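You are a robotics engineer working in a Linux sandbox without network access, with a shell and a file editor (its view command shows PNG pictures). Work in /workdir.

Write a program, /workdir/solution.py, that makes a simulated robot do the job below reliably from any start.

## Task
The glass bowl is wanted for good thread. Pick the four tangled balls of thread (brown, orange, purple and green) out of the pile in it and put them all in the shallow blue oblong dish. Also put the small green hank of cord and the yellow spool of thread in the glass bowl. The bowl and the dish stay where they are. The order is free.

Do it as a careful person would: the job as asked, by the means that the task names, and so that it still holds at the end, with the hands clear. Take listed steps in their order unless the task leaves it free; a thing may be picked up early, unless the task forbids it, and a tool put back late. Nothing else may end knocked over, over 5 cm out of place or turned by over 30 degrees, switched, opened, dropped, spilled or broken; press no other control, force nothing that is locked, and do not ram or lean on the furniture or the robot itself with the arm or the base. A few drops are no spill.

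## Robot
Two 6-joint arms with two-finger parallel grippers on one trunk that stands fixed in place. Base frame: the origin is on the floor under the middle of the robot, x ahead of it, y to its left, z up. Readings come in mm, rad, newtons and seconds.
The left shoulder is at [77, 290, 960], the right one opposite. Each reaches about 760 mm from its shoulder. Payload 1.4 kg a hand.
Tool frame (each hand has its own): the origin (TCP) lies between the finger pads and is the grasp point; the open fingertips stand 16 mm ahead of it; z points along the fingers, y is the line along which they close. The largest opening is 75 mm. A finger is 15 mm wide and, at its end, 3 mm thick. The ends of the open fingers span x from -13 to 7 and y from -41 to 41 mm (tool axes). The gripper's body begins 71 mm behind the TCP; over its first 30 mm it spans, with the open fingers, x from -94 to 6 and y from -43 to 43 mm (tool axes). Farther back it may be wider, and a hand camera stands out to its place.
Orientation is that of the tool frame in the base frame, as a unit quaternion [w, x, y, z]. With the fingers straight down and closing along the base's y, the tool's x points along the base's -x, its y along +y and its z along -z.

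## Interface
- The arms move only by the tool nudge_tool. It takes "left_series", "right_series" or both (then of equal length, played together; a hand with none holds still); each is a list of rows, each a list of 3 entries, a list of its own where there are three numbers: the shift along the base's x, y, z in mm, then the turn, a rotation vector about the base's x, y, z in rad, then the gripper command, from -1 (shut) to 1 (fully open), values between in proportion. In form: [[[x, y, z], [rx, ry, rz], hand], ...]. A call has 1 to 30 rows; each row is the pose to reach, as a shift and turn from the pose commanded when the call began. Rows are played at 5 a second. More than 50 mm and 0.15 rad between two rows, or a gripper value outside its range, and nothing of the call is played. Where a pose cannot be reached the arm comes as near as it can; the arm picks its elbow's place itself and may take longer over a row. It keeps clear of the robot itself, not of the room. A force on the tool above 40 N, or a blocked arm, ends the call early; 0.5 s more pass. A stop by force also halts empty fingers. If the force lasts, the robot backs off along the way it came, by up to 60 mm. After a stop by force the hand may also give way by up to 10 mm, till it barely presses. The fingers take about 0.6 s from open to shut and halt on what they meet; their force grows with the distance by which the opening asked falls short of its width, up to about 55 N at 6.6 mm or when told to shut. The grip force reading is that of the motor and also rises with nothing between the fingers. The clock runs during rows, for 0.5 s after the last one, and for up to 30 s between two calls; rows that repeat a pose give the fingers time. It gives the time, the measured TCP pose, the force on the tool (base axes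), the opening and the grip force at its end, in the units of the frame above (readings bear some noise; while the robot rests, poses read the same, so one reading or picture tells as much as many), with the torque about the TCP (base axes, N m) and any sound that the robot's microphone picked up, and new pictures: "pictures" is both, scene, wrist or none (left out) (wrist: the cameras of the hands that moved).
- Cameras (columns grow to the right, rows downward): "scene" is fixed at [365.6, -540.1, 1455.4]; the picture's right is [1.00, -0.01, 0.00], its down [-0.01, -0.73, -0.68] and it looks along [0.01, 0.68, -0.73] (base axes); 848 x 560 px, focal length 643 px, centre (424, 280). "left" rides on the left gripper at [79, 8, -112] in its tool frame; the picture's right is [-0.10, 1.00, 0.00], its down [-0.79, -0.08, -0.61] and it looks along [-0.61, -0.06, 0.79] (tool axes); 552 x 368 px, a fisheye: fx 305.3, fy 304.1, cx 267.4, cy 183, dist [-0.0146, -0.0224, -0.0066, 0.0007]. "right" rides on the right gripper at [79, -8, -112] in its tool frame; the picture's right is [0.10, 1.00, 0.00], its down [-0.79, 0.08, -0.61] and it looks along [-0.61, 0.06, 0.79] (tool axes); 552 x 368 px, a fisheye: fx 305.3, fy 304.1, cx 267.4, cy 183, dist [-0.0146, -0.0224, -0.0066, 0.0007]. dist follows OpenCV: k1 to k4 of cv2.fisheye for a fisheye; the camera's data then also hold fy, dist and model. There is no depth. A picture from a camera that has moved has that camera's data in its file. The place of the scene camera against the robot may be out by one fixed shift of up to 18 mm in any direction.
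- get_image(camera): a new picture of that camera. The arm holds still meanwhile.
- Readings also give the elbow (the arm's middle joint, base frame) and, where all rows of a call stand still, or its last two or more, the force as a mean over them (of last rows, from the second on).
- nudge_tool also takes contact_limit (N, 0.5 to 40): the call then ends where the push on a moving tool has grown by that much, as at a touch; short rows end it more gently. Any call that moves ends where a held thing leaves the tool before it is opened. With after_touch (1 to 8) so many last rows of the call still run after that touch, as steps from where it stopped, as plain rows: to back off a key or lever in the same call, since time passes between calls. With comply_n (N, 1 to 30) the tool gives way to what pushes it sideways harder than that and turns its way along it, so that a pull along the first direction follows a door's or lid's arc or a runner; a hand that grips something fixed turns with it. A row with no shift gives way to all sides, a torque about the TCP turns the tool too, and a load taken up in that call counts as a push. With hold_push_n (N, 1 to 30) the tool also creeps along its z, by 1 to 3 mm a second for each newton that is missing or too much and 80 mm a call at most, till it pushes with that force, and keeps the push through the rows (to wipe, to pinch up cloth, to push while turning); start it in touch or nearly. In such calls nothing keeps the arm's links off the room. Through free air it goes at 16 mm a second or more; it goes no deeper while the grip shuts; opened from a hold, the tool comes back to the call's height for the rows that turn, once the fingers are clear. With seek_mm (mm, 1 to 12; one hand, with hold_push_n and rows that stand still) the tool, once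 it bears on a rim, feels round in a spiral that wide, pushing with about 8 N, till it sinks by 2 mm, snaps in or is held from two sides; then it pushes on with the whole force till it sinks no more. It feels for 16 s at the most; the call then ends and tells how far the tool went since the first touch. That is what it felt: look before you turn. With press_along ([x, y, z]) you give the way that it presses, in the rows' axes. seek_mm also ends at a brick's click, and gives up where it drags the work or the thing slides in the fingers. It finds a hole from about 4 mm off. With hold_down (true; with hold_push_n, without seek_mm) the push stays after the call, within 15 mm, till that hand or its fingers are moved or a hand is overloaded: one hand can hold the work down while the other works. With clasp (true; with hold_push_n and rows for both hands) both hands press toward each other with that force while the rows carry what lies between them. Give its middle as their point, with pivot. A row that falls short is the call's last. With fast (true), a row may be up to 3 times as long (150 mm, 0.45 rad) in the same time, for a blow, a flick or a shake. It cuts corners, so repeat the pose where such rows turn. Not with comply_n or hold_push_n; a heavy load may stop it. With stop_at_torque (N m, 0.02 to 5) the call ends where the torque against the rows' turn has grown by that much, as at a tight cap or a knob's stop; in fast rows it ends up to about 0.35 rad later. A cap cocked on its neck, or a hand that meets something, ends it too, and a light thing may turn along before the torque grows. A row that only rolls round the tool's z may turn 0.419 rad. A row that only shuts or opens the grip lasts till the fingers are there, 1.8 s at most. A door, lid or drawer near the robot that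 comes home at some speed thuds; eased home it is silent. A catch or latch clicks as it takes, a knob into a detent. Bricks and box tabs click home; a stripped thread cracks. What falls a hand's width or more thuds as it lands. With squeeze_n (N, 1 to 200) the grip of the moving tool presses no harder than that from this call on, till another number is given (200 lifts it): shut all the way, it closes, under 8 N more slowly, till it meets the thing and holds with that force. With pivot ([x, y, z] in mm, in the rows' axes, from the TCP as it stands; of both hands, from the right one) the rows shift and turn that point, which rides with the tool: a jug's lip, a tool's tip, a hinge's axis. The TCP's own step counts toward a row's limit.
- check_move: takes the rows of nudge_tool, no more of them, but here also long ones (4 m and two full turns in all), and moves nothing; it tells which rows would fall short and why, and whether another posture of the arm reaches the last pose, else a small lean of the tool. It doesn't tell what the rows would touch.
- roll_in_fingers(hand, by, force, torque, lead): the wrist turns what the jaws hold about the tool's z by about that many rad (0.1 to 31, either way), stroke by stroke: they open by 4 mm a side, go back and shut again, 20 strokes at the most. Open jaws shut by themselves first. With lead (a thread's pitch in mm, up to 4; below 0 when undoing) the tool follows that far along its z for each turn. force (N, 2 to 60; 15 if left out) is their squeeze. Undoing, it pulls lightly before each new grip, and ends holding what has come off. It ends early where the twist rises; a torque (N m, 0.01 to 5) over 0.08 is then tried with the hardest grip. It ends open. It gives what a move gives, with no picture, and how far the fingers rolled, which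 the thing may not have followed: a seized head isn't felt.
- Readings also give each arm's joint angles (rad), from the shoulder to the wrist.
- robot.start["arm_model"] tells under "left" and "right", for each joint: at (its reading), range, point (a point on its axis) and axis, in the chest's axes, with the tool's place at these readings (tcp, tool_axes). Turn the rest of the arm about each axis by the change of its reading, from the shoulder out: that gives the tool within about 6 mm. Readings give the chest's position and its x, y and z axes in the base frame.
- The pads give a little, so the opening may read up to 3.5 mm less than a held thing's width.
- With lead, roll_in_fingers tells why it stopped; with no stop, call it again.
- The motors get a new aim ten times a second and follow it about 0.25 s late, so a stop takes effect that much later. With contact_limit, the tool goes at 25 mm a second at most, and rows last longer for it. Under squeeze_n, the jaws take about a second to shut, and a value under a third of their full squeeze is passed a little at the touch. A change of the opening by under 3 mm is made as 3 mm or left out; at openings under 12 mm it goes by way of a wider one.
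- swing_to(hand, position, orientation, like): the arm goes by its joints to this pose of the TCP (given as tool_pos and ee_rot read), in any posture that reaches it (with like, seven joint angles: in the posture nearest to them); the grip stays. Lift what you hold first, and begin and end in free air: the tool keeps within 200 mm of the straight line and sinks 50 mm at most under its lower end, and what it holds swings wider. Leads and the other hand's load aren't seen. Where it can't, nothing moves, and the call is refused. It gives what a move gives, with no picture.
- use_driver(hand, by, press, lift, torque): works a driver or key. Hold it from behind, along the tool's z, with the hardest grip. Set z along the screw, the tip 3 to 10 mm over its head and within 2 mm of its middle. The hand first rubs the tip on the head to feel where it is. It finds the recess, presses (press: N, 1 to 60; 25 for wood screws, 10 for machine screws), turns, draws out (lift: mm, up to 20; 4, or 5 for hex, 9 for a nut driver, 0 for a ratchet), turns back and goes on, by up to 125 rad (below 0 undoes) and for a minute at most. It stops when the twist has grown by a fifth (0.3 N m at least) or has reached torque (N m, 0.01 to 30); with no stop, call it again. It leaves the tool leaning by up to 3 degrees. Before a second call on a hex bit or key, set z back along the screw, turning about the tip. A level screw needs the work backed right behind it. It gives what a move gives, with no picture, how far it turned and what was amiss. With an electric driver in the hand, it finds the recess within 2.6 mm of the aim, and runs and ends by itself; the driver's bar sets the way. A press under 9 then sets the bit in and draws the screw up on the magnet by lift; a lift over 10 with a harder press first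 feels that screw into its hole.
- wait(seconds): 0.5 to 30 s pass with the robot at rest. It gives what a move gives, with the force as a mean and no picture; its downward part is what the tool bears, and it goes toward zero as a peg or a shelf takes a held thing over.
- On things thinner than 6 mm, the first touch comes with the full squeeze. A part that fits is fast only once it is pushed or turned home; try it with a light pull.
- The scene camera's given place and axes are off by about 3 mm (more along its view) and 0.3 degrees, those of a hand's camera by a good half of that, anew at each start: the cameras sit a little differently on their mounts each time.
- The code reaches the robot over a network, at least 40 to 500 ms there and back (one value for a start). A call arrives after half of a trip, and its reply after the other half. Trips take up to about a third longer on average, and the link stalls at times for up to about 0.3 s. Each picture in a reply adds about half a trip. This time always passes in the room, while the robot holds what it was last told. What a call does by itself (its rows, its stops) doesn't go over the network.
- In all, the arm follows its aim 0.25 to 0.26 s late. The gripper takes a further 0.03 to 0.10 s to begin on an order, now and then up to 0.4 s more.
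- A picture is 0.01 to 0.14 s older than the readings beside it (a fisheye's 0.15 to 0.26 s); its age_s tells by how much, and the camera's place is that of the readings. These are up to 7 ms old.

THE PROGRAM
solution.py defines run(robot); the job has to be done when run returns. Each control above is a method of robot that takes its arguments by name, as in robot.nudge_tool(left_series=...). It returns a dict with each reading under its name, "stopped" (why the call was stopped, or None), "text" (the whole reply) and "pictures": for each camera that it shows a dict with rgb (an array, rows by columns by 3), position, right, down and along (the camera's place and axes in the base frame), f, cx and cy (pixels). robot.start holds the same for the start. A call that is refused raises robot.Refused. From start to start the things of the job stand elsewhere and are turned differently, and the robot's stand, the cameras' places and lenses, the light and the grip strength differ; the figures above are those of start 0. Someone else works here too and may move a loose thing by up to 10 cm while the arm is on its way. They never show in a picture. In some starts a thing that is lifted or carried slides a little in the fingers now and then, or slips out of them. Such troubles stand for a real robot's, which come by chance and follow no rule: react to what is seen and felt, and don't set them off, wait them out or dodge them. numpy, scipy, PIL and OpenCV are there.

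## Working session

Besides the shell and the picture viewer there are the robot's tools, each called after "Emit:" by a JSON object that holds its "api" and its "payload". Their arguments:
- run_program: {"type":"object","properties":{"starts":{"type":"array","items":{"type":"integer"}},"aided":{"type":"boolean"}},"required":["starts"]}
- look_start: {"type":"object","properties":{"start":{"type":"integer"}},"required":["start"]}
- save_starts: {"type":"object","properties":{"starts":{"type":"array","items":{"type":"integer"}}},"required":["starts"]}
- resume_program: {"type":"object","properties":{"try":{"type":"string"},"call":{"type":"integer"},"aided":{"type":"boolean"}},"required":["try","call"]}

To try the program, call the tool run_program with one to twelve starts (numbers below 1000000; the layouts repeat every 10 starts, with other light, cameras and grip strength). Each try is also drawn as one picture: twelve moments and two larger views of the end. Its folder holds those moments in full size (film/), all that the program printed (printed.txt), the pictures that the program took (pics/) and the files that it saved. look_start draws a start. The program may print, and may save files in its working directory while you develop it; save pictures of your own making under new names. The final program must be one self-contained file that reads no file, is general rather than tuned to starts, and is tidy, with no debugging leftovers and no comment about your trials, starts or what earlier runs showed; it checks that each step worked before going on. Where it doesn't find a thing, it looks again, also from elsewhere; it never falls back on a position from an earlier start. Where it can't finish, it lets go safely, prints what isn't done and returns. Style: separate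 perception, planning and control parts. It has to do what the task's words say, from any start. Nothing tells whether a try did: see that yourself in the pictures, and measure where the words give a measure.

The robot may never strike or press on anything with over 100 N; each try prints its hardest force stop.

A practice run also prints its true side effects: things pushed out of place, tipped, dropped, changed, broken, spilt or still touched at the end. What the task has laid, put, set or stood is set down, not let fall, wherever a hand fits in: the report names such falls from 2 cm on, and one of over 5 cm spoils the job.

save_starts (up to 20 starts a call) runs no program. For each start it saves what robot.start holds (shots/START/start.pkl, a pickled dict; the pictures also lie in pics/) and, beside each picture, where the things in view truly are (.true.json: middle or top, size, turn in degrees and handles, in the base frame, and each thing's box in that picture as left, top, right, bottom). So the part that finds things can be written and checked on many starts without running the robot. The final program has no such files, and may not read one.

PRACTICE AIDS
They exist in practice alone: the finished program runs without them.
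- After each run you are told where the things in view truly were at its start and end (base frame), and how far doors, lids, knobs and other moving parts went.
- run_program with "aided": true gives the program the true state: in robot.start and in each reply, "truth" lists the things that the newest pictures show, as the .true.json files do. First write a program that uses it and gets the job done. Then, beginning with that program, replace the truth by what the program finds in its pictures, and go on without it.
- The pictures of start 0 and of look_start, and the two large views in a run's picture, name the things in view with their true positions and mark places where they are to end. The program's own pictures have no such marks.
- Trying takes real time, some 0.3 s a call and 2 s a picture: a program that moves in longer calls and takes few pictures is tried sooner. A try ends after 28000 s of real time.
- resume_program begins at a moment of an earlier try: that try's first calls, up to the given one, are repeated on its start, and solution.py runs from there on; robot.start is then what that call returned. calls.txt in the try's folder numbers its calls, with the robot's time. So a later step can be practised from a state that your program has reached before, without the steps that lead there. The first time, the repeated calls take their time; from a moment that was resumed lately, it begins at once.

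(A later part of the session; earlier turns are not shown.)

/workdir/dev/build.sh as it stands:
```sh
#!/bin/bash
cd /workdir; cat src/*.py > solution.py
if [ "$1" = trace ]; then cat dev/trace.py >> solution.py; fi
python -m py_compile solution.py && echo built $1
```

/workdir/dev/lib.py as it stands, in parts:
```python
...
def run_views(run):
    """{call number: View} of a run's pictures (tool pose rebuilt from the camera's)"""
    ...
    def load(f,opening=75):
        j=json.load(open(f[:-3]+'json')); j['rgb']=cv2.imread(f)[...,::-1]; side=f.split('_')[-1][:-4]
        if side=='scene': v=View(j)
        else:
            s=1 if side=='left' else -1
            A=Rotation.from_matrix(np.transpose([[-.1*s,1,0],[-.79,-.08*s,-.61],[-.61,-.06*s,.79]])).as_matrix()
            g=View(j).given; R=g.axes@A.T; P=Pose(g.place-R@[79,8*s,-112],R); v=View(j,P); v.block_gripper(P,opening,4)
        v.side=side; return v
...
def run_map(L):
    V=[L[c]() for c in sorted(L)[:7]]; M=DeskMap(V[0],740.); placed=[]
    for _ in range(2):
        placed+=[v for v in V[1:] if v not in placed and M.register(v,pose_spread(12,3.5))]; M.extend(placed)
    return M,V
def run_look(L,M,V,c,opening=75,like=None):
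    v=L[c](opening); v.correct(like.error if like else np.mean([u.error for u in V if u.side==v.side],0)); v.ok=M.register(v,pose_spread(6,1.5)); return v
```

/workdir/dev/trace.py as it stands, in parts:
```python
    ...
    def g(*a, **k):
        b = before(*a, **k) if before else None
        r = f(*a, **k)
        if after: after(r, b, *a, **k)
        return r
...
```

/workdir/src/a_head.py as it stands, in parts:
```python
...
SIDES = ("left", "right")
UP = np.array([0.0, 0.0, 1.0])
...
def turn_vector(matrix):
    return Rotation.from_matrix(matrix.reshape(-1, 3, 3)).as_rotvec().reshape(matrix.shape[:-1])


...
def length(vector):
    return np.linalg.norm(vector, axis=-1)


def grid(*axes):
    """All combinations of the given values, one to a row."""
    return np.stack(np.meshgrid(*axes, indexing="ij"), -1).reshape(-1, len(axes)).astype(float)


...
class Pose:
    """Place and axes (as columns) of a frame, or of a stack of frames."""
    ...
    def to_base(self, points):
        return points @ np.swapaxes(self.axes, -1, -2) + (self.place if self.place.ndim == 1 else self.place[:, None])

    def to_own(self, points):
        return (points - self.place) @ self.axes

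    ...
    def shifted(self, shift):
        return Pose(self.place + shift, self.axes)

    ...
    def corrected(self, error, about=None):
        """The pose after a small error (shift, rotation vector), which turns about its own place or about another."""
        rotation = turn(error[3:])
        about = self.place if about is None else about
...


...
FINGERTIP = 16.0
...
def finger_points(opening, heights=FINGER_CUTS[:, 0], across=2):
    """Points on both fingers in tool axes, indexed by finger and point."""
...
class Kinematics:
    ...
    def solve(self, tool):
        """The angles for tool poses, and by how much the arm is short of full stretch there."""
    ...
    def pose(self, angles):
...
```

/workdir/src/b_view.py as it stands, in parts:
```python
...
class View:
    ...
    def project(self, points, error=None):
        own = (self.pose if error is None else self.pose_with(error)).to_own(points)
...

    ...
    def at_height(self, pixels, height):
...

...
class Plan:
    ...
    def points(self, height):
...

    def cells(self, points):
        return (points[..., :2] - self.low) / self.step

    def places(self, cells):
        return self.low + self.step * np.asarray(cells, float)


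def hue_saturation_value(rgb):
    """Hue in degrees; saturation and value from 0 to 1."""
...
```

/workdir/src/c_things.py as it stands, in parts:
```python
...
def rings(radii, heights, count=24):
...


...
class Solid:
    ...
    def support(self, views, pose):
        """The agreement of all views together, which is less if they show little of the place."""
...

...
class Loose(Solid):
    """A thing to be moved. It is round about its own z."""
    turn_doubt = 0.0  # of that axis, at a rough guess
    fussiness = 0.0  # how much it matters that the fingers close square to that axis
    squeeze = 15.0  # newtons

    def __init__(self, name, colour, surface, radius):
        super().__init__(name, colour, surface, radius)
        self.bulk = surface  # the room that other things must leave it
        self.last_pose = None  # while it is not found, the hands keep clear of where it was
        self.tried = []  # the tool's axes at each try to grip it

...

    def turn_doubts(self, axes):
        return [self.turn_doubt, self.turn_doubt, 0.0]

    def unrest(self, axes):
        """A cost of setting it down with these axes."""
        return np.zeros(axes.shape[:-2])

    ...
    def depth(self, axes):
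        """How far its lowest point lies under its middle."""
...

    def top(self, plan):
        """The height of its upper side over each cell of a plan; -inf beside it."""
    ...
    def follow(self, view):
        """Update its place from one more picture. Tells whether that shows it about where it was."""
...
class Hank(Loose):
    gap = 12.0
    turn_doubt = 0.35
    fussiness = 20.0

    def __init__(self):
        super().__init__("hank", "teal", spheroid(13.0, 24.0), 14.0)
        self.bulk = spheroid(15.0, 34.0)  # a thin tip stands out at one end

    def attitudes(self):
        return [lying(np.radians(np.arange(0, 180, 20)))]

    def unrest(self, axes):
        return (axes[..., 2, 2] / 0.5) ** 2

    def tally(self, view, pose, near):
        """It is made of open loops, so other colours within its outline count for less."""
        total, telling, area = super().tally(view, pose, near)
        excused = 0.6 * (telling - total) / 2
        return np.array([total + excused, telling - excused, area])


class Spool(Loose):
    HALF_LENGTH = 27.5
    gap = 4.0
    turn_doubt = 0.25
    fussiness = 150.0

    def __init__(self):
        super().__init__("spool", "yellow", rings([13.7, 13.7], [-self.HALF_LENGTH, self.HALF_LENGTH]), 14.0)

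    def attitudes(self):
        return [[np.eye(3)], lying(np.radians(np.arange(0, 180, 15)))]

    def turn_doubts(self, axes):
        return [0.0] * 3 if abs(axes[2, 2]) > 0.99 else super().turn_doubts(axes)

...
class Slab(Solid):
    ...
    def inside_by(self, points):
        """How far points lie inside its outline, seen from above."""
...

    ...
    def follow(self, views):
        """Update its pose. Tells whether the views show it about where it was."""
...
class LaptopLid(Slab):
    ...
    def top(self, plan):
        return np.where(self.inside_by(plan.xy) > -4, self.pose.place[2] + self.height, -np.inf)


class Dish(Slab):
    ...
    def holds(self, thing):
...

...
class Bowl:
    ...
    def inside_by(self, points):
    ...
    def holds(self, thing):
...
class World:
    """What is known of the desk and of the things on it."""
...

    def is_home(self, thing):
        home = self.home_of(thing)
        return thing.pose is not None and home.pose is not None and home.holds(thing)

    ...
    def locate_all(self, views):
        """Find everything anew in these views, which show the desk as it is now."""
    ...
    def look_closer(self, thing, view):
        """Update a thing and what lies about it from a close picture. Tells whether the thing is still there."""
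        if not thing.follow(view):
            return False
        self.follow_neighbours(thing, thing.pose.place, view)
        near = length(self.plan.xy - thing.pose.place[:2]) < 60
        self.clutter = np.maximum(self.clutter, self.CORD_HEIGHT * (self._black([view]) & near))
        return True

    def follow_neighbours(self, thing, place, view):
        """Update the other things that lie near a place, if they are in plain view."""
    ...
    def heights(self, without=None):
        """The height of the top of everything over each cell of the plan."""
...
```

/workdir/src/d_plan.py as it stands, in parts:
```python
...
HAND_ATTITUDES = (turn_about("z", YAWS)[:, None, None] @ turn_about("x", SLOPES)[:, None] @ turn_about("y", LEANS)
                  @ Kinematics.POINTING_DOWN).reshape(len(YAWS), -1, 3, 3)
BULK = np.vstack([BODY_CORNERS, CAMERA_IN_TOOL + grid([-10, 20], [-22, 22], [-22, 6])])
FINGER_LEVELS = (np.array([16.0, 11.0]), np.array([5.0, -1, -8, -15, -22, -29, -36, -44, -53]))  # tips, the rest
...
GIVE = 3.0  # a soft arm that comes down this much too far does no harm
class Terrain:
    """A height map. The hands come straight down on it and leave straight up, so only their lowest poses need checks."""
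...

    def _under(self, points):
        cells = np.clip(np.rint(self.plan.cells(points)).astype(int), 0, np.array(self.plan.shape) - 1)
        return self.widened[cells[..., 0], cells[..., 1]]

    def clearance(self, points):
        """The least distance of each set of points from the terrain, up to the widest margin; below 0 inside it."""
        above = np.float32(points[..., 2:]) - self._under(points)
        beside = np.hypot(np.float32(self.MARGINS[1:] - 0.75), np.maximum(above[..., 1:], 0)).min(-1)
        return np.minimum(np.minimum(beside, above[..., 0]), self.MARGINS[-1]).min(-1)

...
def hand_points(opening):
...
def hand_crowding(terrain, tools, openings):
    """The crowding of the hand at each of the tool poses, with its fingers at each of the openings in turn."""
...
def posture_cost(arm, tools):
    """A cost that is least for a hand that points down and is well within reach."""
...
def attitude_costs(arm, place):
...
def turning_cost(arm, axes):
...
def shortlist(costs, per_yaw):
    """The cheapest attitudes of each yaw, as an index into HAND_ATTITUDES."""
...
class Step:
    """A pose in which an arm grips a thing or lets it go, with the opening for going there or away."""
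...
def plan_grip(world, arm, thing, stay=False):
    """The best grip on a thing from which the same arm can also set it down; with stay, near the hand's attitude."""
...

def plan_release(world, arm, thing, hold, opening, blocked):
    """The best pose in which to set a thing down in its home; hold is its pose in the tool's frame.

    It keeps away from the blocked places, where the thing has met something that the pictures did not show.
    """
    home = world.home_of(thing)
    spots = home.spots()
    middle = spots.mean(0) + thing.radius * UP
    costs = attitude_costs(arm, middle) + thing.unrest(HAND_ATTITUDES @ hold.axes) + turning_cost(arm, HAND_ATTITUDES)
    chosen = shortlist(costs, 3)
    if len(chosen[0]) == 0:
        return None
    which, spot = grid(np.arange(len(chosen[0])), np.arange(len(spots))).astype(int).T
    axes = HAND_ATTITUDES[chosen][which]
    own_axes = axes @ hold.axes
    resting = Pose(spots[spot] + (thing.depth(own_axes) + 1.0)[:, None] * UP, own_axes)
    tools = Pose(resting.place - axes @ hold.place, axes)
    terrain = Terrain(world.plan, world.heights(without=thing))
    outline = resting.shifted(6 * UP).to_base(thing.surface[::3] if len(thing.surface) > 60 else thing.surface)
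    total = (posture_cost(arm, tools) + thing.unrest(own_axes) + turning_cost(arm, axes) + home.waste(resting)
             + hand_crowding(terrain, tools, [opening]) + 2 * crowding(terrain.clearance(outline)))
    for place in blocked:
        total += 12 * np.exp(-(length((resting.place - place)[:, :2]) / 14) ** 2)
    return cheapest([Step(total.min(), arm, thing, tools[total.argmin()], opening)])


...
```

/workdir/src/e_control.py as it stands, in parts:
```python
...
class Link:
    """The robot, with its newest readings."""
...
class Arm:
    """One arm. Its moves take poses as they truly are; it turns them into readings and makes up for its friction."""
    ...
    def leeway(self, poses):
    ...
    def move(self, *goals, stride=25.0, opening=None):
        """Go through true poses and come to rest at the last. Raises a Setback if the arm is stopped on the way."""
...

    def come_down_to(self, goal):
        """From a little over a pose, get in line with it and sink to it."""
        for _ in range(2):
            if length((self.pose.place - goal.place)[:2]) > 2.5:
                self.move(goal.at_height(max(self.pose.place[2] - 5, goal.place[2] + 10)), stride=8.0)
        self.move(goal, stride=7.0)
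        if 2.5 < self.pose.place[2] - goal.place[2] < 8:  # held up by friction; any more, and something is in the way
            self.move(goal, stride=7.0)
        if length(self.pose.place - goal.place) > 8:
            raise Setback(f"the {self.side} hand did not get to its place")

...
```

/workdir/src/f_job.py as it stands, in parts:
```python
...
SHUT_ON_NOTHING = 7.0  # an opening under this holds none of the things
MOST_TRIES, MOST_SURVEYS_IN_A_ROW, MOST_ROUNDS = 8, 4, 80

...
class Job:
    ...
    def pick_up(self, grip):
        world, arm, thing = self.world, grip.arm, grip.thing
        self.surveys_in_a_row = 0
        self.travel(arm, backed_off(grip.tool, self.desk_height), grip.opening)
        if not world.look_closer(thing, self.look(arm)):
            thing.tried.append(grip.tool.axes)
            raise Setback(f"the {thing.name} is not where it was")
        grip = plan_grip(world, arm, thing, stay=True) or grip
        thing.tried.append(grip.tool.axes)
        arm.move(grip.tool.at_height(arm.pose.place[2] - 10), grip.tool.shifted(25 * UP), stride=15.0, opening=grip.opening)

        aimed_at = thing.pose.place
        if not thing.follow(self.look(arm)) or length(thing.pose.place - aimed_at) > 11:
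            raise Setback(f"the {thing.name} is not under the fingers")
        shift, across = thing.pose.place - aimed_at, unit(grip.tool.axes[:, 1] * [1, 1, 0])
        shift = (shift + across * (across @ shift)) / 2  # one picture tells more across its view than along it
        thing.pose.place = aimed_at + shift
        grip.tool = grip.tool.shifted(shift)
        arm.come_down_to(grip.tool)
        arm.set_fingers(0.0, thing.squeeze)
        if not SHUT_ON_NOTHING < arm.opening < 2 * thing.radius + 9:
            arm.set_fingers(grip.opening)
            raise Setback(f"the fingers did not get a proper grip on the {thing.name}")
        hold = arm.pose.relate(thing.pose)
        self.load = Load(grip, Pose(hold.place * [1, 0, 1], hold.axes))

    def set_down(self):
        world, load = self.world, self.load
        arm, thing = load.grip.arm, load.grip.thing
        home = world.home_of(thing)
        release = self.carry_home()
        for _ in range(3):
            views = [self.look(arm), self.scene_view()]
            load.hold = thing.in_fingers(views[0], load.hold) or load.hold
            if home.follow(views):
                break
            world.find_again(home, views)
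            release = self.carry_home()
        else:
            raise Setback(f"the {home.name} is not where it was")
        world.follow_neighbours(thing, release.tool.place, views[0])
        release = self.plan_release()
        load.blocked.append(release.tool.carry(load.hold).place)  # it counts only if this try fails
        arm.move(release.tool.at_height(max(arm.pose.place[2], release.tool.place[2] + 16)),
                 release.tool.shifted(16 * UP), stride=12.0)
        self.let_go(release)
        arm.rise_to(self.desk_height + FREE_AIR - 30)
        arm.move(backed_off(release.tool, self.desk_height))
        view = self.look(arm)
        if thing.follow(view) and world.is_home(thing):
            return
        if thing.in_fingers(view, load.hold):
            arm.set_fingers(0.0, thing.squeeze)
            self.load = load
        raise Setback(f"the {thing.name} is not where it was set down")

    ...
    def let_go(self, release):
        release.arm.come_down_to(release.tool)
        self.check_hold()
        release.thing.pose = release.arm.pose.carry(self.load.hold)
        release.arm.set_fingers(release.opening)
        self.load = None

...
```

```bash
cd /workdir; python - <<'EOF'
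import json,glob
for s in (4,7):
  for f in sorted(glob.glob(f'/workdir/shots/{s}/pics/*.true.json')):
    j=json.load(open(f))
    for t in (j if isinstance(j,list) else j.get('things',[])):
        if t['name'] in('laptop','laptop lid'): print(s,f[-20:],t)
EOF
cat > dev/t32.py <<'EOF'
exec(open('/workdir/dev/lib.py').read())
run='runs/009_start37'; L=run_views(run); M,V=run_map(L); W=World(); W.map=M; W.locate_all(V)
print(W.laptop.pose.place,np.degrees(turn_vector(W.laptop.pose.axes)),W.hank.pose.place,M.height)
looks={c:run_look(L,M,V,c,op) for c,op in((164,41),(188,38),(236,44),(259,61),(283,37))}
ims=[]
for c,v in looks.items():
    tool=v.tool.corrected(v.error); print(c,v.ok,tool.place,v.error[:3],np.degrees(v.error[3:]))
    im=cv2.resize(v.rgb[...,::-1],None,fx=3,fy=3,interpolation=cv2.INTER_CUBIC)
    def dots(P,col):
        for p in v.project(P): cv2.circle(im,tuple(np.int32(p*3+1).tolist()),1,col,-1)
    hs=W.laptop.half_size
    for h,col in((28.5,(0,255,0)),(0,(255,255,0))):
        e=np.vstack([grid([-hs[0],hs[0]],np.arange(-hs[1],hs[1],2),[h]),grid(np.arange(-hs[0],hs[0],2),[-hs[1],hs[1]],[h])]); dots(W.laptop.pose.to_base(e),col)
    op=dict(((164,41),(188,38),(236,44),(259,61),(283,37)))[c]
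    dots(tool.to_base(finger_points(op,np.arange(16,-50,-2.)).reshape(-1,3)),(0,255,255))
    ims.append(im[100:700,500:1150])
ims.append(ims[0]*0)
cv2.imwrite('dev/w.png',np.vstack([np.hstack(ims[:3]),np.hstack(ims[3:])]))
pickle.dump((M,V,looks),open('dev/c37.pkl','wb'))
EOF
python dev/t32.py
```

```text
[782.5 -30.4 740.3] [ 0.   0.  87.6] [669.2 165.1 752.2] 740.2525496767275
164 True [658.8 169.8 785.2] [ 2.7 -1.1 -2.6] [-0.5  0.8  0.1]
188 True [659.9 167.8 784.3] [ 3.2 -3.  -3. ] [-0.5  0.7 -0.3]
236 True [655.5 171.7 783.7] [ 2.6 -1.1 -2.6] [-0.5  0.8 -0. ]
259 True [659.6 173.  787.8] [ 2.7 -0.  -2.5] [-1.   0.7  0.2]
283 True [662.  171.5 784.3] [ 2.5 -3.8 -3.5] [-0.3  0.7 -0.4]
```

View /workdir/dev/w.png

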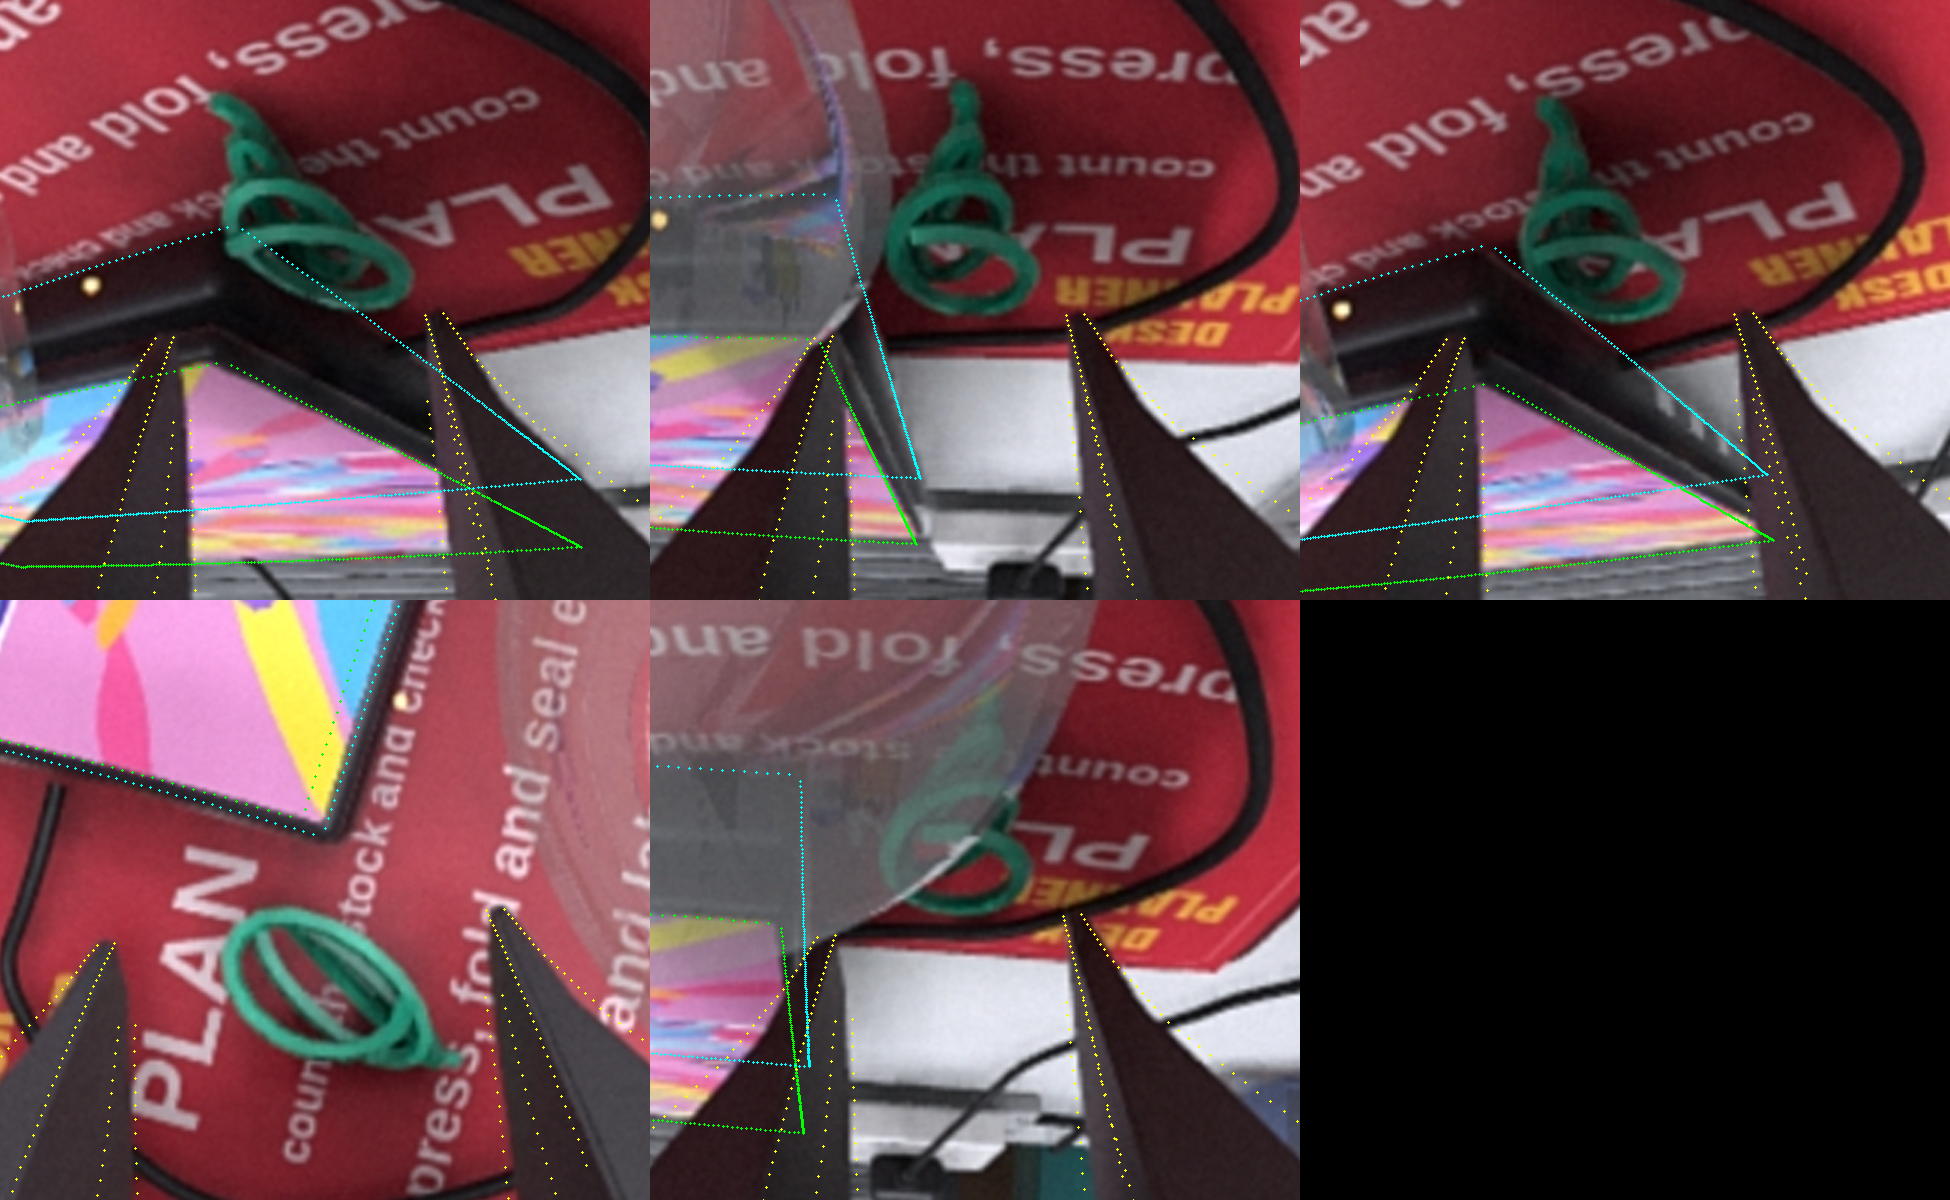

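```bash
cd /workdir; cat > dev/t33.py <<'EOF'
exec(open('/workdir/dev/lib.py').read())
C=pickle.load(open('dev/cache.pkl','rb')); Ws=pickle.load(open('dev/worlds.pkl','rb'))
print({k:v for k,v in C[8][2].items() if 'laptop' in k and 'cord' not in k})
for (M,V,T),w in zip(C,Ws):
    things={b.colour:b for b in w['balls']}; things.update({'thread spool':w['spool'],'washing tablet dish':w['dish'],'glass bowl':w['bowl']})
    off=np.median([t.pose.place-T[k]['centre'] for k,t in things.items() if t.pose is not None],0); off[2]=M.height-742
    l=w['laptop']; k='laptop lid' if 'laptop lid' in T else 'laptop'
    print(k,off,l.pose.place-off-T[k]['centre'],np.degrees(turn_vector(l.pose.axes))[2].round(1),T[k].get('yaw'),np.array(T[k]['centre'])-T['glass bowl']['centre'],'hank',w['hank'].pose.place-off-T['cord hank']['centre'])
EOF
python dev/t33.py
```

```text
{'laptop lid': {'name': 'laptop lid', 'centre': [775.0, -25.0, 767.0], 'handles': [[655.0, -21.0, 769.0]], 'moves': 'turns', 'axis': [0.03, 1.0, 0.0], 'pivot': [894.0, -29.0, 761.0], 'now': -0.0, 'shut_open': [0.0, 105.0]}, 'laptop': {'name': 'laptop', 'centre': [775.0, -25.0, 750.0], 'size': [344.0, 244.0, 16.0], 'yaw': -92.0, 'tilt': 1, 'foot_top_z': [740.0, 760.0]}}
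laptop lid [ 0.5  4.1 -0.3] [  3.3   1.4 -25. ] 88.6 None [ 205. -125.   -1.] hank [ 0.9 -0.7  1. ]
laptop lid [-0.7  7.3 -3.3] [  2.2  -0.8 -25. ] 88.0 None [ 205. -125.   -1.] hank [ 3.4  0.3 -3.4]
laptop lid [-2.7  5.1  2.1] [  1.7   0.2 -25. ] 88.1 None [ 205. -125.   -1.] hank [-0.2 -2.7 -0.6]
laptop lid [ 0.2 -1.8  0.7] [  2.6   1.2 -25. ] 88.3 None [ 205. -125.   -1.] hank [ 0.5 -2.4 -1.9]
laptop lid [0.5 0.1 0.1] [  6.4   2.8 -25. ] 90.1 None [ 205. -125.   -1.] hank [ 3.1 -1.  -4.3]
laptop lid [1.3 3.1 0.1] [  3.2   2.9 -25. ] 88.6 None [ 205. -125.   -1.] hank [-1.2  1.4  2.5]
laptop lid [-2.  -1.7  2.1] [  2.   -0.3 -25. ] 88.1 None [ 205. -125.   -1.] hank [ 1.  -0.1 -1.1]
laptop lid [-2.6  4.3  1.2] [  2.8   0.6 -25. ] 88.3 None [ 205. -125.   -1.] hank [-1.9  0.4 -3.3]
laptop lid [ 3.7 -3.6 -4.3] [  6.1   0.7 -25. ] 88.2 None [ 205. -125.   -1.] hank [2.8 2.4 4.9]
laptop lid [-1.2 -6.1  4.6] [  1.1   0.2 -25. ] 88.0 None [ 205. -125.   -1.] hank [ 2.8 -3.3  1.5]
laptop lid [ 0.   0.2 -1. ] [  2.5   1.3 -25. ] 88.4 None [ 205. -125.   -1.] hank [-0.5 -3.  -0.9]
```

```bash
cd /workdir; cat > dev/t34.py <<'EOF'
exec(open('/workdir/dev/lib.py').read())
for run,cs in(('runs/009_start37',((116,55),(138,52),(162,42),(186,37),(209,52),(234,45),(257,60),(281,37))),('runs/009_start34',((115,37),(117,37)))):
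    L=run_views(run); M,V=run_map(L); W=World(); W.map=M; W.locate_all(V); p0=W.laptop.pose
    corner=lambda p:p.to_base(np.array([[169,119,0.]]))[0,:2]
    print(run,corner(p0),W.hank.pose.place); looks={}
    for c,op in cs:
        v=looks[c]=run_look(L,M,V,c,op); W.laptop.pose=p0; ok=W.laptop.follow([v]); print(c,v.ok,ok,corner(W.laptop.pose)-corner(p0),np.degrees(turn_vector(W.laptop.pose.axes@p0.axes.T))[2].round(1),'%.2f'%W.laptop.support([v],W.laptop.pose))
    pickle.dump((M,V,looks),open('dev/c%s.pkl'%run[-2:],'wb'))
EOF
python dev/t34.py
```

```text
runs/009_start37 [670.7 143.4] [669.2 165.1 752.2]
116 True True [-2.8 -0.4] 0.4 0.70
138 True True [-3.2  0.7] 0.6 0.61
162 True True [-2.7 -0.3] 0.5 0.66
186 True True [-2.9 -0.8] 0.5 0.69
209 True True [-3.2  0.2] 0.6 0.61
234 True True [-3.2 -0.3] 0.6 0.66
257 True False [0. 0.] 0.0 0.29
281 True True [-2.  -0.4] 0.3 0.70
runs/009_start34 [ 607.6 -137. ] [650.6 126.1 761. ]
115 True True [-0.4  0.8] -0.4 0.61
117 True True [0.5 0.5] -0.2 0.65
```

```bash
cd /workdir; python - <<'EOF'
def sub(f,a,b,n=1):
    s=open(f).read(); assert s.count(a)==n,(f,a,s.count(a)); open(f,'w').write(s.replace(a,b))
T,P,C,J='src/c_things.py','src/d_plan.py','src/e_control.py','src/f_job.py'
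sub(T,'''        self.follow_neighbours(thing, thing.pose.place, view)
''','''        self.follow_neighbours(thing, thing.pose.place, view)
        if self.laptop.inside_by(thing.pose.place) > -60:
            self.laptop.follow([view])
''')
sub(T,'self.inside_by(plan.xy) > -4, self.pose','self.inside_by(plan.xy) > -5, self.pose')
EOF
cat > dev/t35.py <<'EOF'
exec(open('/workdir/dev/lib.py').read())
st=pickle.load(open('shots/0/start.pkl','rb'))
class R: start=st
Lk=Link(R); arms=[Arm(Lk,s) for s in SIDES]
def d(s):
    if s is None: return 'none'
    a,_=s.arm.kinematics.solve(s.tool)
    return '%s %5.1f op%2.0f tilt%2.0f slope%3.0f roll%4.0f lee%3.0f'%(s.arm.side[0],s.cost,s.opening,np.degrees(np.arccos(-s.tool.axes[2,2])),np.degrees(np.arcsin(s.tool.axes[2,1])),np.degrees(a[5]),s.arm.leeway(s.tool))
def parts(W,g):
    t=g.thing; others,itself=Terrain(W.plan,W.heights(without=t)),Terrain(W.plan,t.top(W.plan)); w=np.ptp(g.tool.axes[:,1]@t.pose.axes@t.surface.T)
    tools=Pose(g.tool.place[None],g.tool.axes[None]); ops=[g.opening,(g.opening+w)/2-3,w-6]
    tips,rest=(np.vstack([finger_points(o,l,3).reshape(-1,3) for o in ops]) for l in FINGER_LEVELS)
    return 'tips/rest/bulk/itself clearance %s  off square %.0f in tool %s'%(np.array([others.clearance(tools.shifted(GIVE*UP).to_base(p))[0] for p in(tips,rest,BULK)]+[itself.clearance(tools.to_base(hand_points(g.opening)))[0]]),np.degrees(np.arcsin(abs(g.tool.axes[:,1]@t.pose.axes[:,2]))),g.tool.to_own(t.pose.place))
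ims=[]
for nm,c in(('37',116),('37',186),('34',115)):
    M,V,looks=pickle.load(open('dev/c%s.pkl'%nm,'rb')); W=World(); W.map=M; W.locate_all(V)
    for b in W.balls: b.pose=b.pose.shifted(W.dish.pose.place-W.bowl.pose.place)
    W.look_closer(W.hank,looks[c]); t0=time.time(); g=plan_grip(W,arms[0],W.hank); print(nm,d(g),parts(W,g),'%.1fs'%(time.time()-t0))
    H=W.heights()-M.height; im=cv2.applyColorMap(np.uint8(np.clip(np.sqrt(H/75)*255,0,255)),cv2.COLORMAP_VIRIDIS)
    c0=np.int32(W.plan.cells(W.hank.pose.place))-50; im=cv2.resize(im[c0[0]:c0[0]+100,c0[1]:c0[1]+100],None,fx=6,fy=6,interpolation=0)
    for p in g.tool.to_base(finger_points(g.opening,np.arange(16,-53,-2.),6).reshape(-1,3)):
        if p[2]<M.height+30: q=(W.plan.cells(p)-c0+.5)*6; cv2.circle(im,(int(q[1]),int(q[0])),1,(0,0,255),-1)
    ims.append(im)
cv2.imwrite('dev/w.png',np.hstack(ims))
EOF
python dev/t35.py
```

```text
37 l  59.9 op37 tilt39 slope-12 roll  24 lee 41 tips/rest/bulk/itself clearance [-19.7  -2.9   9.7   0.8]  off square 3 in tool [-3. -3. 10.] 0.3s
37 l  46.8 op37 tilt38 slope -6 roll  13 lee 37 tips/rest/bulk/itself clearance [  0.8 -11.4   5.2   0.8]  off square 5 in tool [-3. -3. 10.] 0.3s
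34 l  29.7 op37 tilt39 slope-12 roll  10 lee 44 tips/rest/bulk/itself clearance [ 0.8  2.2 13.5  0.8]  off square 8 in tool [-3. -3. 10.] 0.2s
```

View /workdir/dev/w.png

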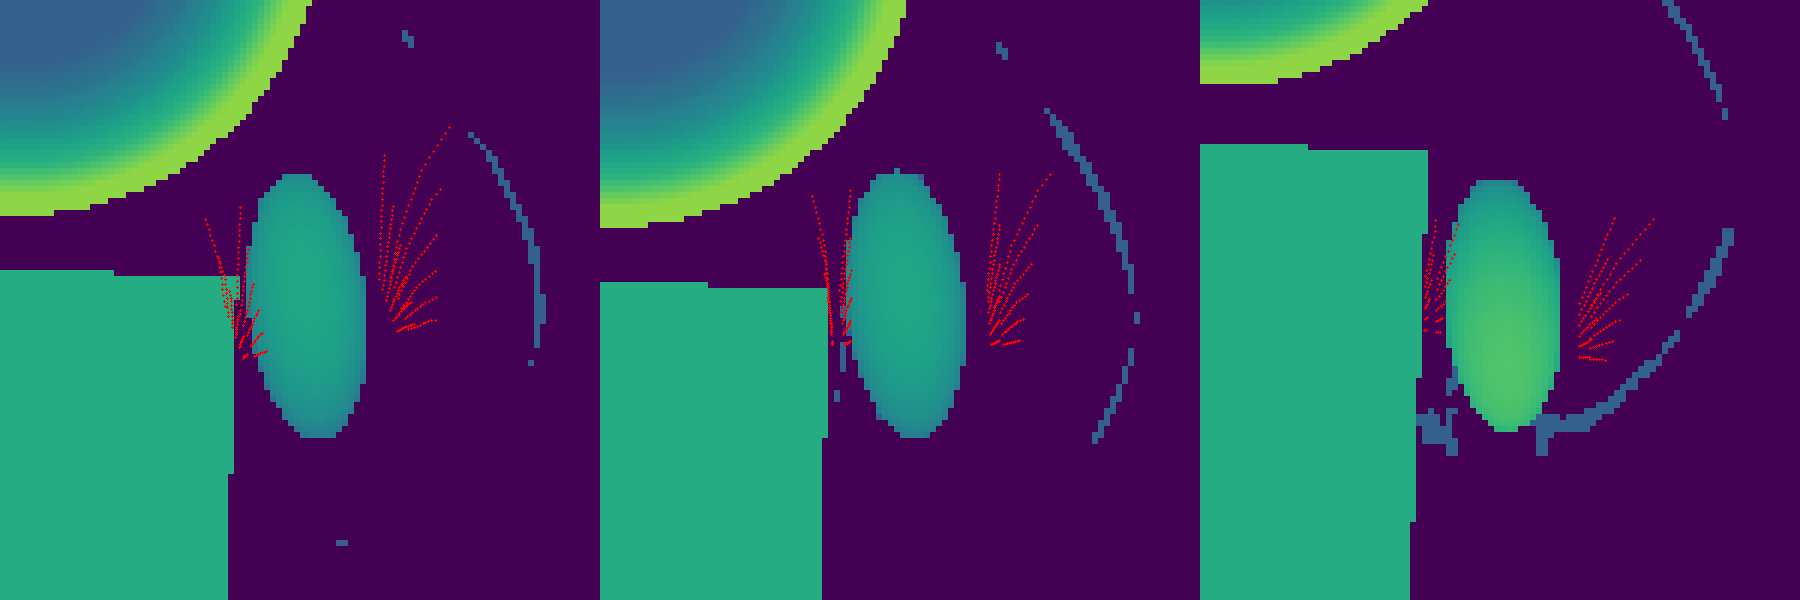

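```bash
cd /workdir; python - <<'EOF'
def sub(f,a,b,n=1):
    s=open(f).read(); assert s.count(a)==n,(f,a,s.count(a)); open(f,'w').write(s.replace(a,b))
T,P,C,J='src/c_things.py','src/d_plan.py','src/e_control.py','src/f_job.py'
sub(T,'''    turn_doubt = 0.35
    fussiness = 20.0
''','''    fussiness = 20.0
''')
sub(T,'''    turn_doubt = 0.0  # of that axis, at a rough guess
''','')
sub(T,'''        return [self.turn_doubt, self.turn_doubt, 0.0]
''','''        """By how much a rough guess of its attitude may be off, about each of its axes."""
        return [0.0] * 3
''')
sub(T,'''    def unrest(self, axes):
        return (axes[..., 2, 2] / 0.5) ** 2
''','''    def turn_doubts(self, axes):
        return 0.35 * np.abs(axes[2])

    def unrest(self, axes):
        return (axes[..., 2, 2] / 0.3) ** 2
''')
sub(T,'''    turn_doubt = 0.25
''','')
sub(T,'else super().turn_doubts(axes)','else [0.25, 0.25, 0.0]')
sub(T,'''    def is_home(self, thing):''','''    def lies_on_desk(self, thing):
        return min(self.bowl.inside_by(thing.pose.place), self.dish.inside_by(thing.pose.place), key=lambda by: -by) < 0

    def is_home(self, thing):''')
sub(T,'''        return min(self.bowl.inside_by(thing.pose.place), self.dish.inside_by(thing.pose.place), key=lambda by: -by) < 0
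''','''        return not (self.bowl.holds(thing) or self.dish.holds(thing))
''')
sub(P,'''    def _under(self, points):
        cells = np.clip(np.rint(self.plan.cells(points)).astype(int), 0, np.array(self.plan.shape) - 1)
        return self.widened[cells[..., 0], cells[..., 1]]

''','')
sub(P,'self._under(points)','self.plan.read(self.widened, points)',2)
sub('src/b_view.py','''        return (points[..., :2] - self.low) / self.step
''','''        return (points[..., :2] - self.low) / self.step

    def read(self, values, points):
        """From values for all cells, those of the cells under these points."""
        cells = np.clip(np.rint(self.cells(points)).astype(int), 0, np.array(self.shape) - 1)
        return values[cells[..., 0], cells[..., 1]]
''')
sub(P,'''def plan_release(''','''def plan_slide(world, arm, thing):
    """Two tool poses between which the shut fingertips, resting on a thing, slide it away from what hems it in.

    None if that would not give it much more room.
    """
    plan, heights = world.plan, world.heights(without=thing)
    room = plan.step * ndimage.distance_transform_edt(heights < world.map.height + 12)
    shifts = np.vstack([np.zeros(3), rings([16, 23, 30], [0, 0, 0], 16)])
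    outlines = thing.pose.to_base(thing.surface) + shifts[:, None]
    gains = (np.minimum(plan.read(room, outlines).min(1), 28) - 0.2 * length(shifts)
             - 40 * np.mean(plan.read(world.clutter, outlines) > 0, 1))
    point = thing.pose.place + (thing.depth(thing.pose.axes) - 9) * UP
    costs = attitude_costs(arm, point) + turning_cost(arm, HAND_ATTITUDES)
    chosen = shortlist(costs, 5)
    if gains.max() < gains[0] + 7 or len(chosen[0]) == 0:
        return None
    starts = Pose(point - FINGERTIP * HAND_ATTITUDES[chosen][..., 2], HAND_ATTITUDES[chosen])
    ends, terrain = starts.shifted(shifts[gains.argmax()]), Terrain(plan, heights)
    best = np.argmin(costs[chosen] + posture_cost(arm, ends) + sum(hand_crowding(terrain, tools, [0]) for tools in (starts, ends)))
    return starts[best], ends[best]


def plan_release(''')
sub(J,'''        thing.tried.append(grip.tool.axes)
        arm.move(grip.tool.at_height''','''        thing.tried.append(grip.tool.axes)
        if grip.cost > CRAMPED and thing is not world.spool and world.lies_on_desk(thing) and len(thing.tried) <= MOST_SLIDES:
            slide = plan_slide(world, arm, thing)
            if slide is not None:
                return self.slide(arm, *slide)
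        arm.move(grip.tool.at_height''')
sub(J,'''    def set_down(self):''','''    def slide(self, arm, start, end):
        """Slide a thing along the desk under the shut fingertips; the next survey shows where it has got to."""
        self.unsure = True
        arm.move(start.at_height(arm.pose.place[2] - 10), start.shifted(25 * UP), stride=15.0, opening=0.0)
        arm.move(start, start, end, end, end.shifted(25 * UP), stride=5.0)

    def set_down(self):''')
sub(J,'MOST_TRIES, MOST_SURVEYS_IN_A_ROW, MOST_ROUNDS = 8, 4, 80','''CRAMPED = 22.0  # a grip that costs more than this is likely to bump into something
MOST_SLIDES, MOST_TRIES, MOST_SURVEYS_IN_A_ROW, MOST_ROUNDS = 4, 10, 4, 80''')
sub(C,'def come_down_to(self, goal):','def come_down_to(self, goal, tolerance=8.0):')
sub(C,'goal.place) > 8:','goal.place) > tolerance:')
sub(J,'release.arm.come_down_to(release.tool)','release.arm.come_down_to(release.tool, 8.0 + 3 * self.load.setbacks)')
EOF
cat >> dev/t35.py <<'EOF'
ims=[]
for nm,c in(('37',116),('37',186),('34',115)):
    M,V,looks=pickle.load(open('dev/c%s.pkl'%nm,'rb')); W=World(); W.map=M; W.locate_all(V)
    for b in W.balls: b.pose=b.pose.shifted(W.dish.pose.place-W.bowl.pose.place)
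    W.look_closer(W.hank,looks[c]); a,b=plan_slide(W,arms[0],W.hank); print(W.hank.pose.place,W.hank.pose.axes[:,2],d(Step(0,arms[0],W.hank,a,0)),a.place,b.place-a.place)
    T=Terrain(W.plan,W.heights(without=W.hank)); print('  crowd',[hand_crowding(T,Pose(p.place[None],p.axes[None]),[0]) for p in(a,b)])
    p=W.hank.pose
    for s in(.5,1):
        W.hank.pose=p.shifted(s*(b.place-a.place)); g=plan_grip(W,arms[0],W.hank); print('  ',s,d(g),parts(W,g))
EOF
python dev/t35.py; cat runs/009_start37/calls.txt | sed -n '112,117p'; sed -n '111,116p' runs/009_start34/calls.txt
```

```text
37 l  56.5 op52 tilt45 slope -6 roll -22 lee 31 tips/rest/bulk/itself clearance [-11.    0.8  13.5   0.8]  off square 46 in tool [-3.  0. 10.] 0.3s
37 l  42.6 op52 tilt45 slope -6 roll -22 lee 34 tips/rest/bulk/itself clearance [ 0.8  0.8 13.5  0.8]  off square 45 in tool [-3.  0. 10.] 0.3s
34 l  25.3 op37 tilt38 slope  0 roll  15 lee 35 tips/rest/bulk/itself clearance [ 2.2  0.6 12.8  0.8]  off square 1 in tool [-3. -3.  7.] 0.2s
[670.2 165.5 751.6] [1.  0.1 0. ] l   0.0 op 0 tilt38 slope  0 roll  -7 lee 30 [661.  168.8 768.3] [ 0. 23.  0.]
  crowd [array([1.]), array([0.3])]
   0.5 l  29.3 op50 tilt38 slope -6 roll   3 lee 33 tips/rest/bulk/itself clearance [ 1.   0.8 13.5  4.8]  off square 16 in tool [-3. -3. 10.]
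   1 l  20.6 op45 tilt38 slope -6 roll  30 lee 31 tips/rest/bulk/itself clearance [1.5 7.2 8.2 5.2]  off square 13 in tool [-3. -0. 10.]
[667.1 166.6 751.6] [1.  0.1 0. ] l   0.0 op 0 tilt38 slope  0 roll  -7 lee 34 [658.  169.9 768.3] [ 8.8 21.2  0. ]
  crowd [array([1.2]), array([0.3])]
   0.5 l  28.1 op37 tilt38 slope -6 roll  21 lee 29 tips/rest/bulk/itself clearance [-2.8  1.5  8.5  2.2]  off square 5 in tool [-3.  0.  4.]
   1 l  20.4 op37 tilt38 slope -6 roll  12 lee 32 tips/rest/bulk/itself clearance [ 1.9  7.  12.8  2.2]  off square 5 in tool [-3. -0. 10.]
[649.5 126.3 760.9] [-1. -0.  0.] l   0.0 op 0 tilt38 slope  0 roll   6 lee 40 [639.9 128.  777.6] [-8.8 21.2  0. ]
  crowd [array([0.3]), array([0.3])]
   0.5 l  12.1 op45 tilt38 slope -6 roll   7 lee 46 tips/rest/bulk/itself clearance [ 3.2  8.2 13.5  3.8]  off square 11 in tool [-3. -3.  4.]
   1 l   8.1 op45 tilt31 slope -6 roll  15 lee 24 tips/rest/bulk/itself clearance [ 4.3 11.8 13.5  8.2]  off square 1 in tool [-3. -0.  4.]
112 283.6 s nudge_tool
113 286.0 s nudge_tool
114 286.4 s get_image
115 290.9 s nudge_tool
116 291.3 s get_image
117 295.6 s nudge_tool
111 275.2 s nudge_tool
112 275.6 s get_image
113 286.2 s nudge_tool
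114 290.4 s nudge_tool
115 290.8 s get_image
116 294.9 s nudge_tool
```

```bash
cd /workdir; dev/build.sh trace
```

```text
built trace
```

Emit:
{"api": "resume_program", "payload": {"try": "009_start37", "call": 113, "aided": true}}

```text
start 37: the program ran to its end; ended at 725 s after 153 calls; force stops 0; side effects: none; picture: runs/010_start37/film.png
truly, at the start (base frame, mm): thread tangle middle [571.0, 104.0, 798.0], turned -93.0 degrees; washing tablet dish middle [520.0, -89.0, 750.0], turned -90.0 degrees; thread tangle middle [570.0, 76.0, 767.0], turned -90.0 degrees; thread tangle middle [591.0, 112.0, 767.0], turned -90.0 degrees; thread tangle middle [549.0, 112.0, 767.0], turned -90.0 degrees; cord hank middle [661.0, 169.0, 753.0], turned -155.0 degrees; glass bowl middle [570.0, 100.0, 768.0], turned -90.0 degrees; thread spool middle [485.0, 230.0, 770.0], turned -28.0 degrees; mouse middle [547.0, -222.0, 759.0], turned -76.0 degrees; desk mat middle [612.0, -28.0, 741.0], turned -89.0 degrees
truly, at the end (base frame, mm): thread tangle middle [507.0, -58.0, 764.0], turned -67.0 degrees; washing tablet dish middle [520.0, -89.0, 750.0], turned -90.0 degrees; thread tangle middle [538.0, -36.0, 766.0], turned -122.0 degrees; thread tangle middle [544.0, -116.0, 764.0], turned -98.0 degrees; thread tangle middle [508.0, -136.0, 765.0], turned -58.0 degrees; cord hank middle [571.0, 115.0, 760.0], turned 148.0 degrees; glass bowl middle [570.0, 100.0, 768.0], turned -90.0 degrees; thread spool middle [552.0, 81.0, 777.0], turned -78.0 degrees; newspaper middle [420.0, -560.0, 896.0], its own corners [[612.0, -436.0, 896.0], [232.0, -429.0, 896.0], [228.0, -684.0, 897.0], [608.0, -691.0, 897.0]], 100% lying open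; printer output tray middle [455.0, -421.0, 761.0], slid to 75.0 (shut 0.0, open 85.0); scanner lid middle [424.0, -574.0, 890.0], turned to -0.0 degrees (shut 0.0, open 70.0); sheet of paper middle [455.0, -570.0, 897.0], its own corners [[615.0, -484.0, 897.0], [320.0, -448.0, 897.0], [295.0, -656.0, 896.0], [589.0, -692.0, 896.0]], 100% lying open; mouse middle [547.0, -222.0, 759.0], turned -76.0 degrees; ink tank printer middle [455.0, -620.0, 874.0], turned 180.0 degrees
truly, parts that move: scanner lid turns from 0 (shut) to 70 (open) degrees: -0 at the start, -0 to -0 on the way, -0 at the end; printer output tray slides from 0 (shut) to 85 (open) mm: 75 at the start, 75 to 75 on the way, 75 at the end; stapler arm turns from 0 (shut) to 7 (open) degrees: -0 at the start, -0 to -0 on the way, -0 at the end; laptop lid turns from 0 (shut) to 105 (open) degrees: -0 at the start, -0 to -0 on the way, -0 at the end; printer power key slides from 0 (shut) to 3 (open) mm: -0 at the start, -0 to -0 on the way, -0 at the end; printer copy key slides from 0 (shut) to 3 (open) mm: -0 at the start, -0 to -0 on the way, -0 at the end; print head slides from 0 (shut) to 180 (open) mm: 0 at the start, 0 to 0 on the way, 0 at the end
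Done: the four balls are in the dish; the hank and the spool are in the bowl.
```

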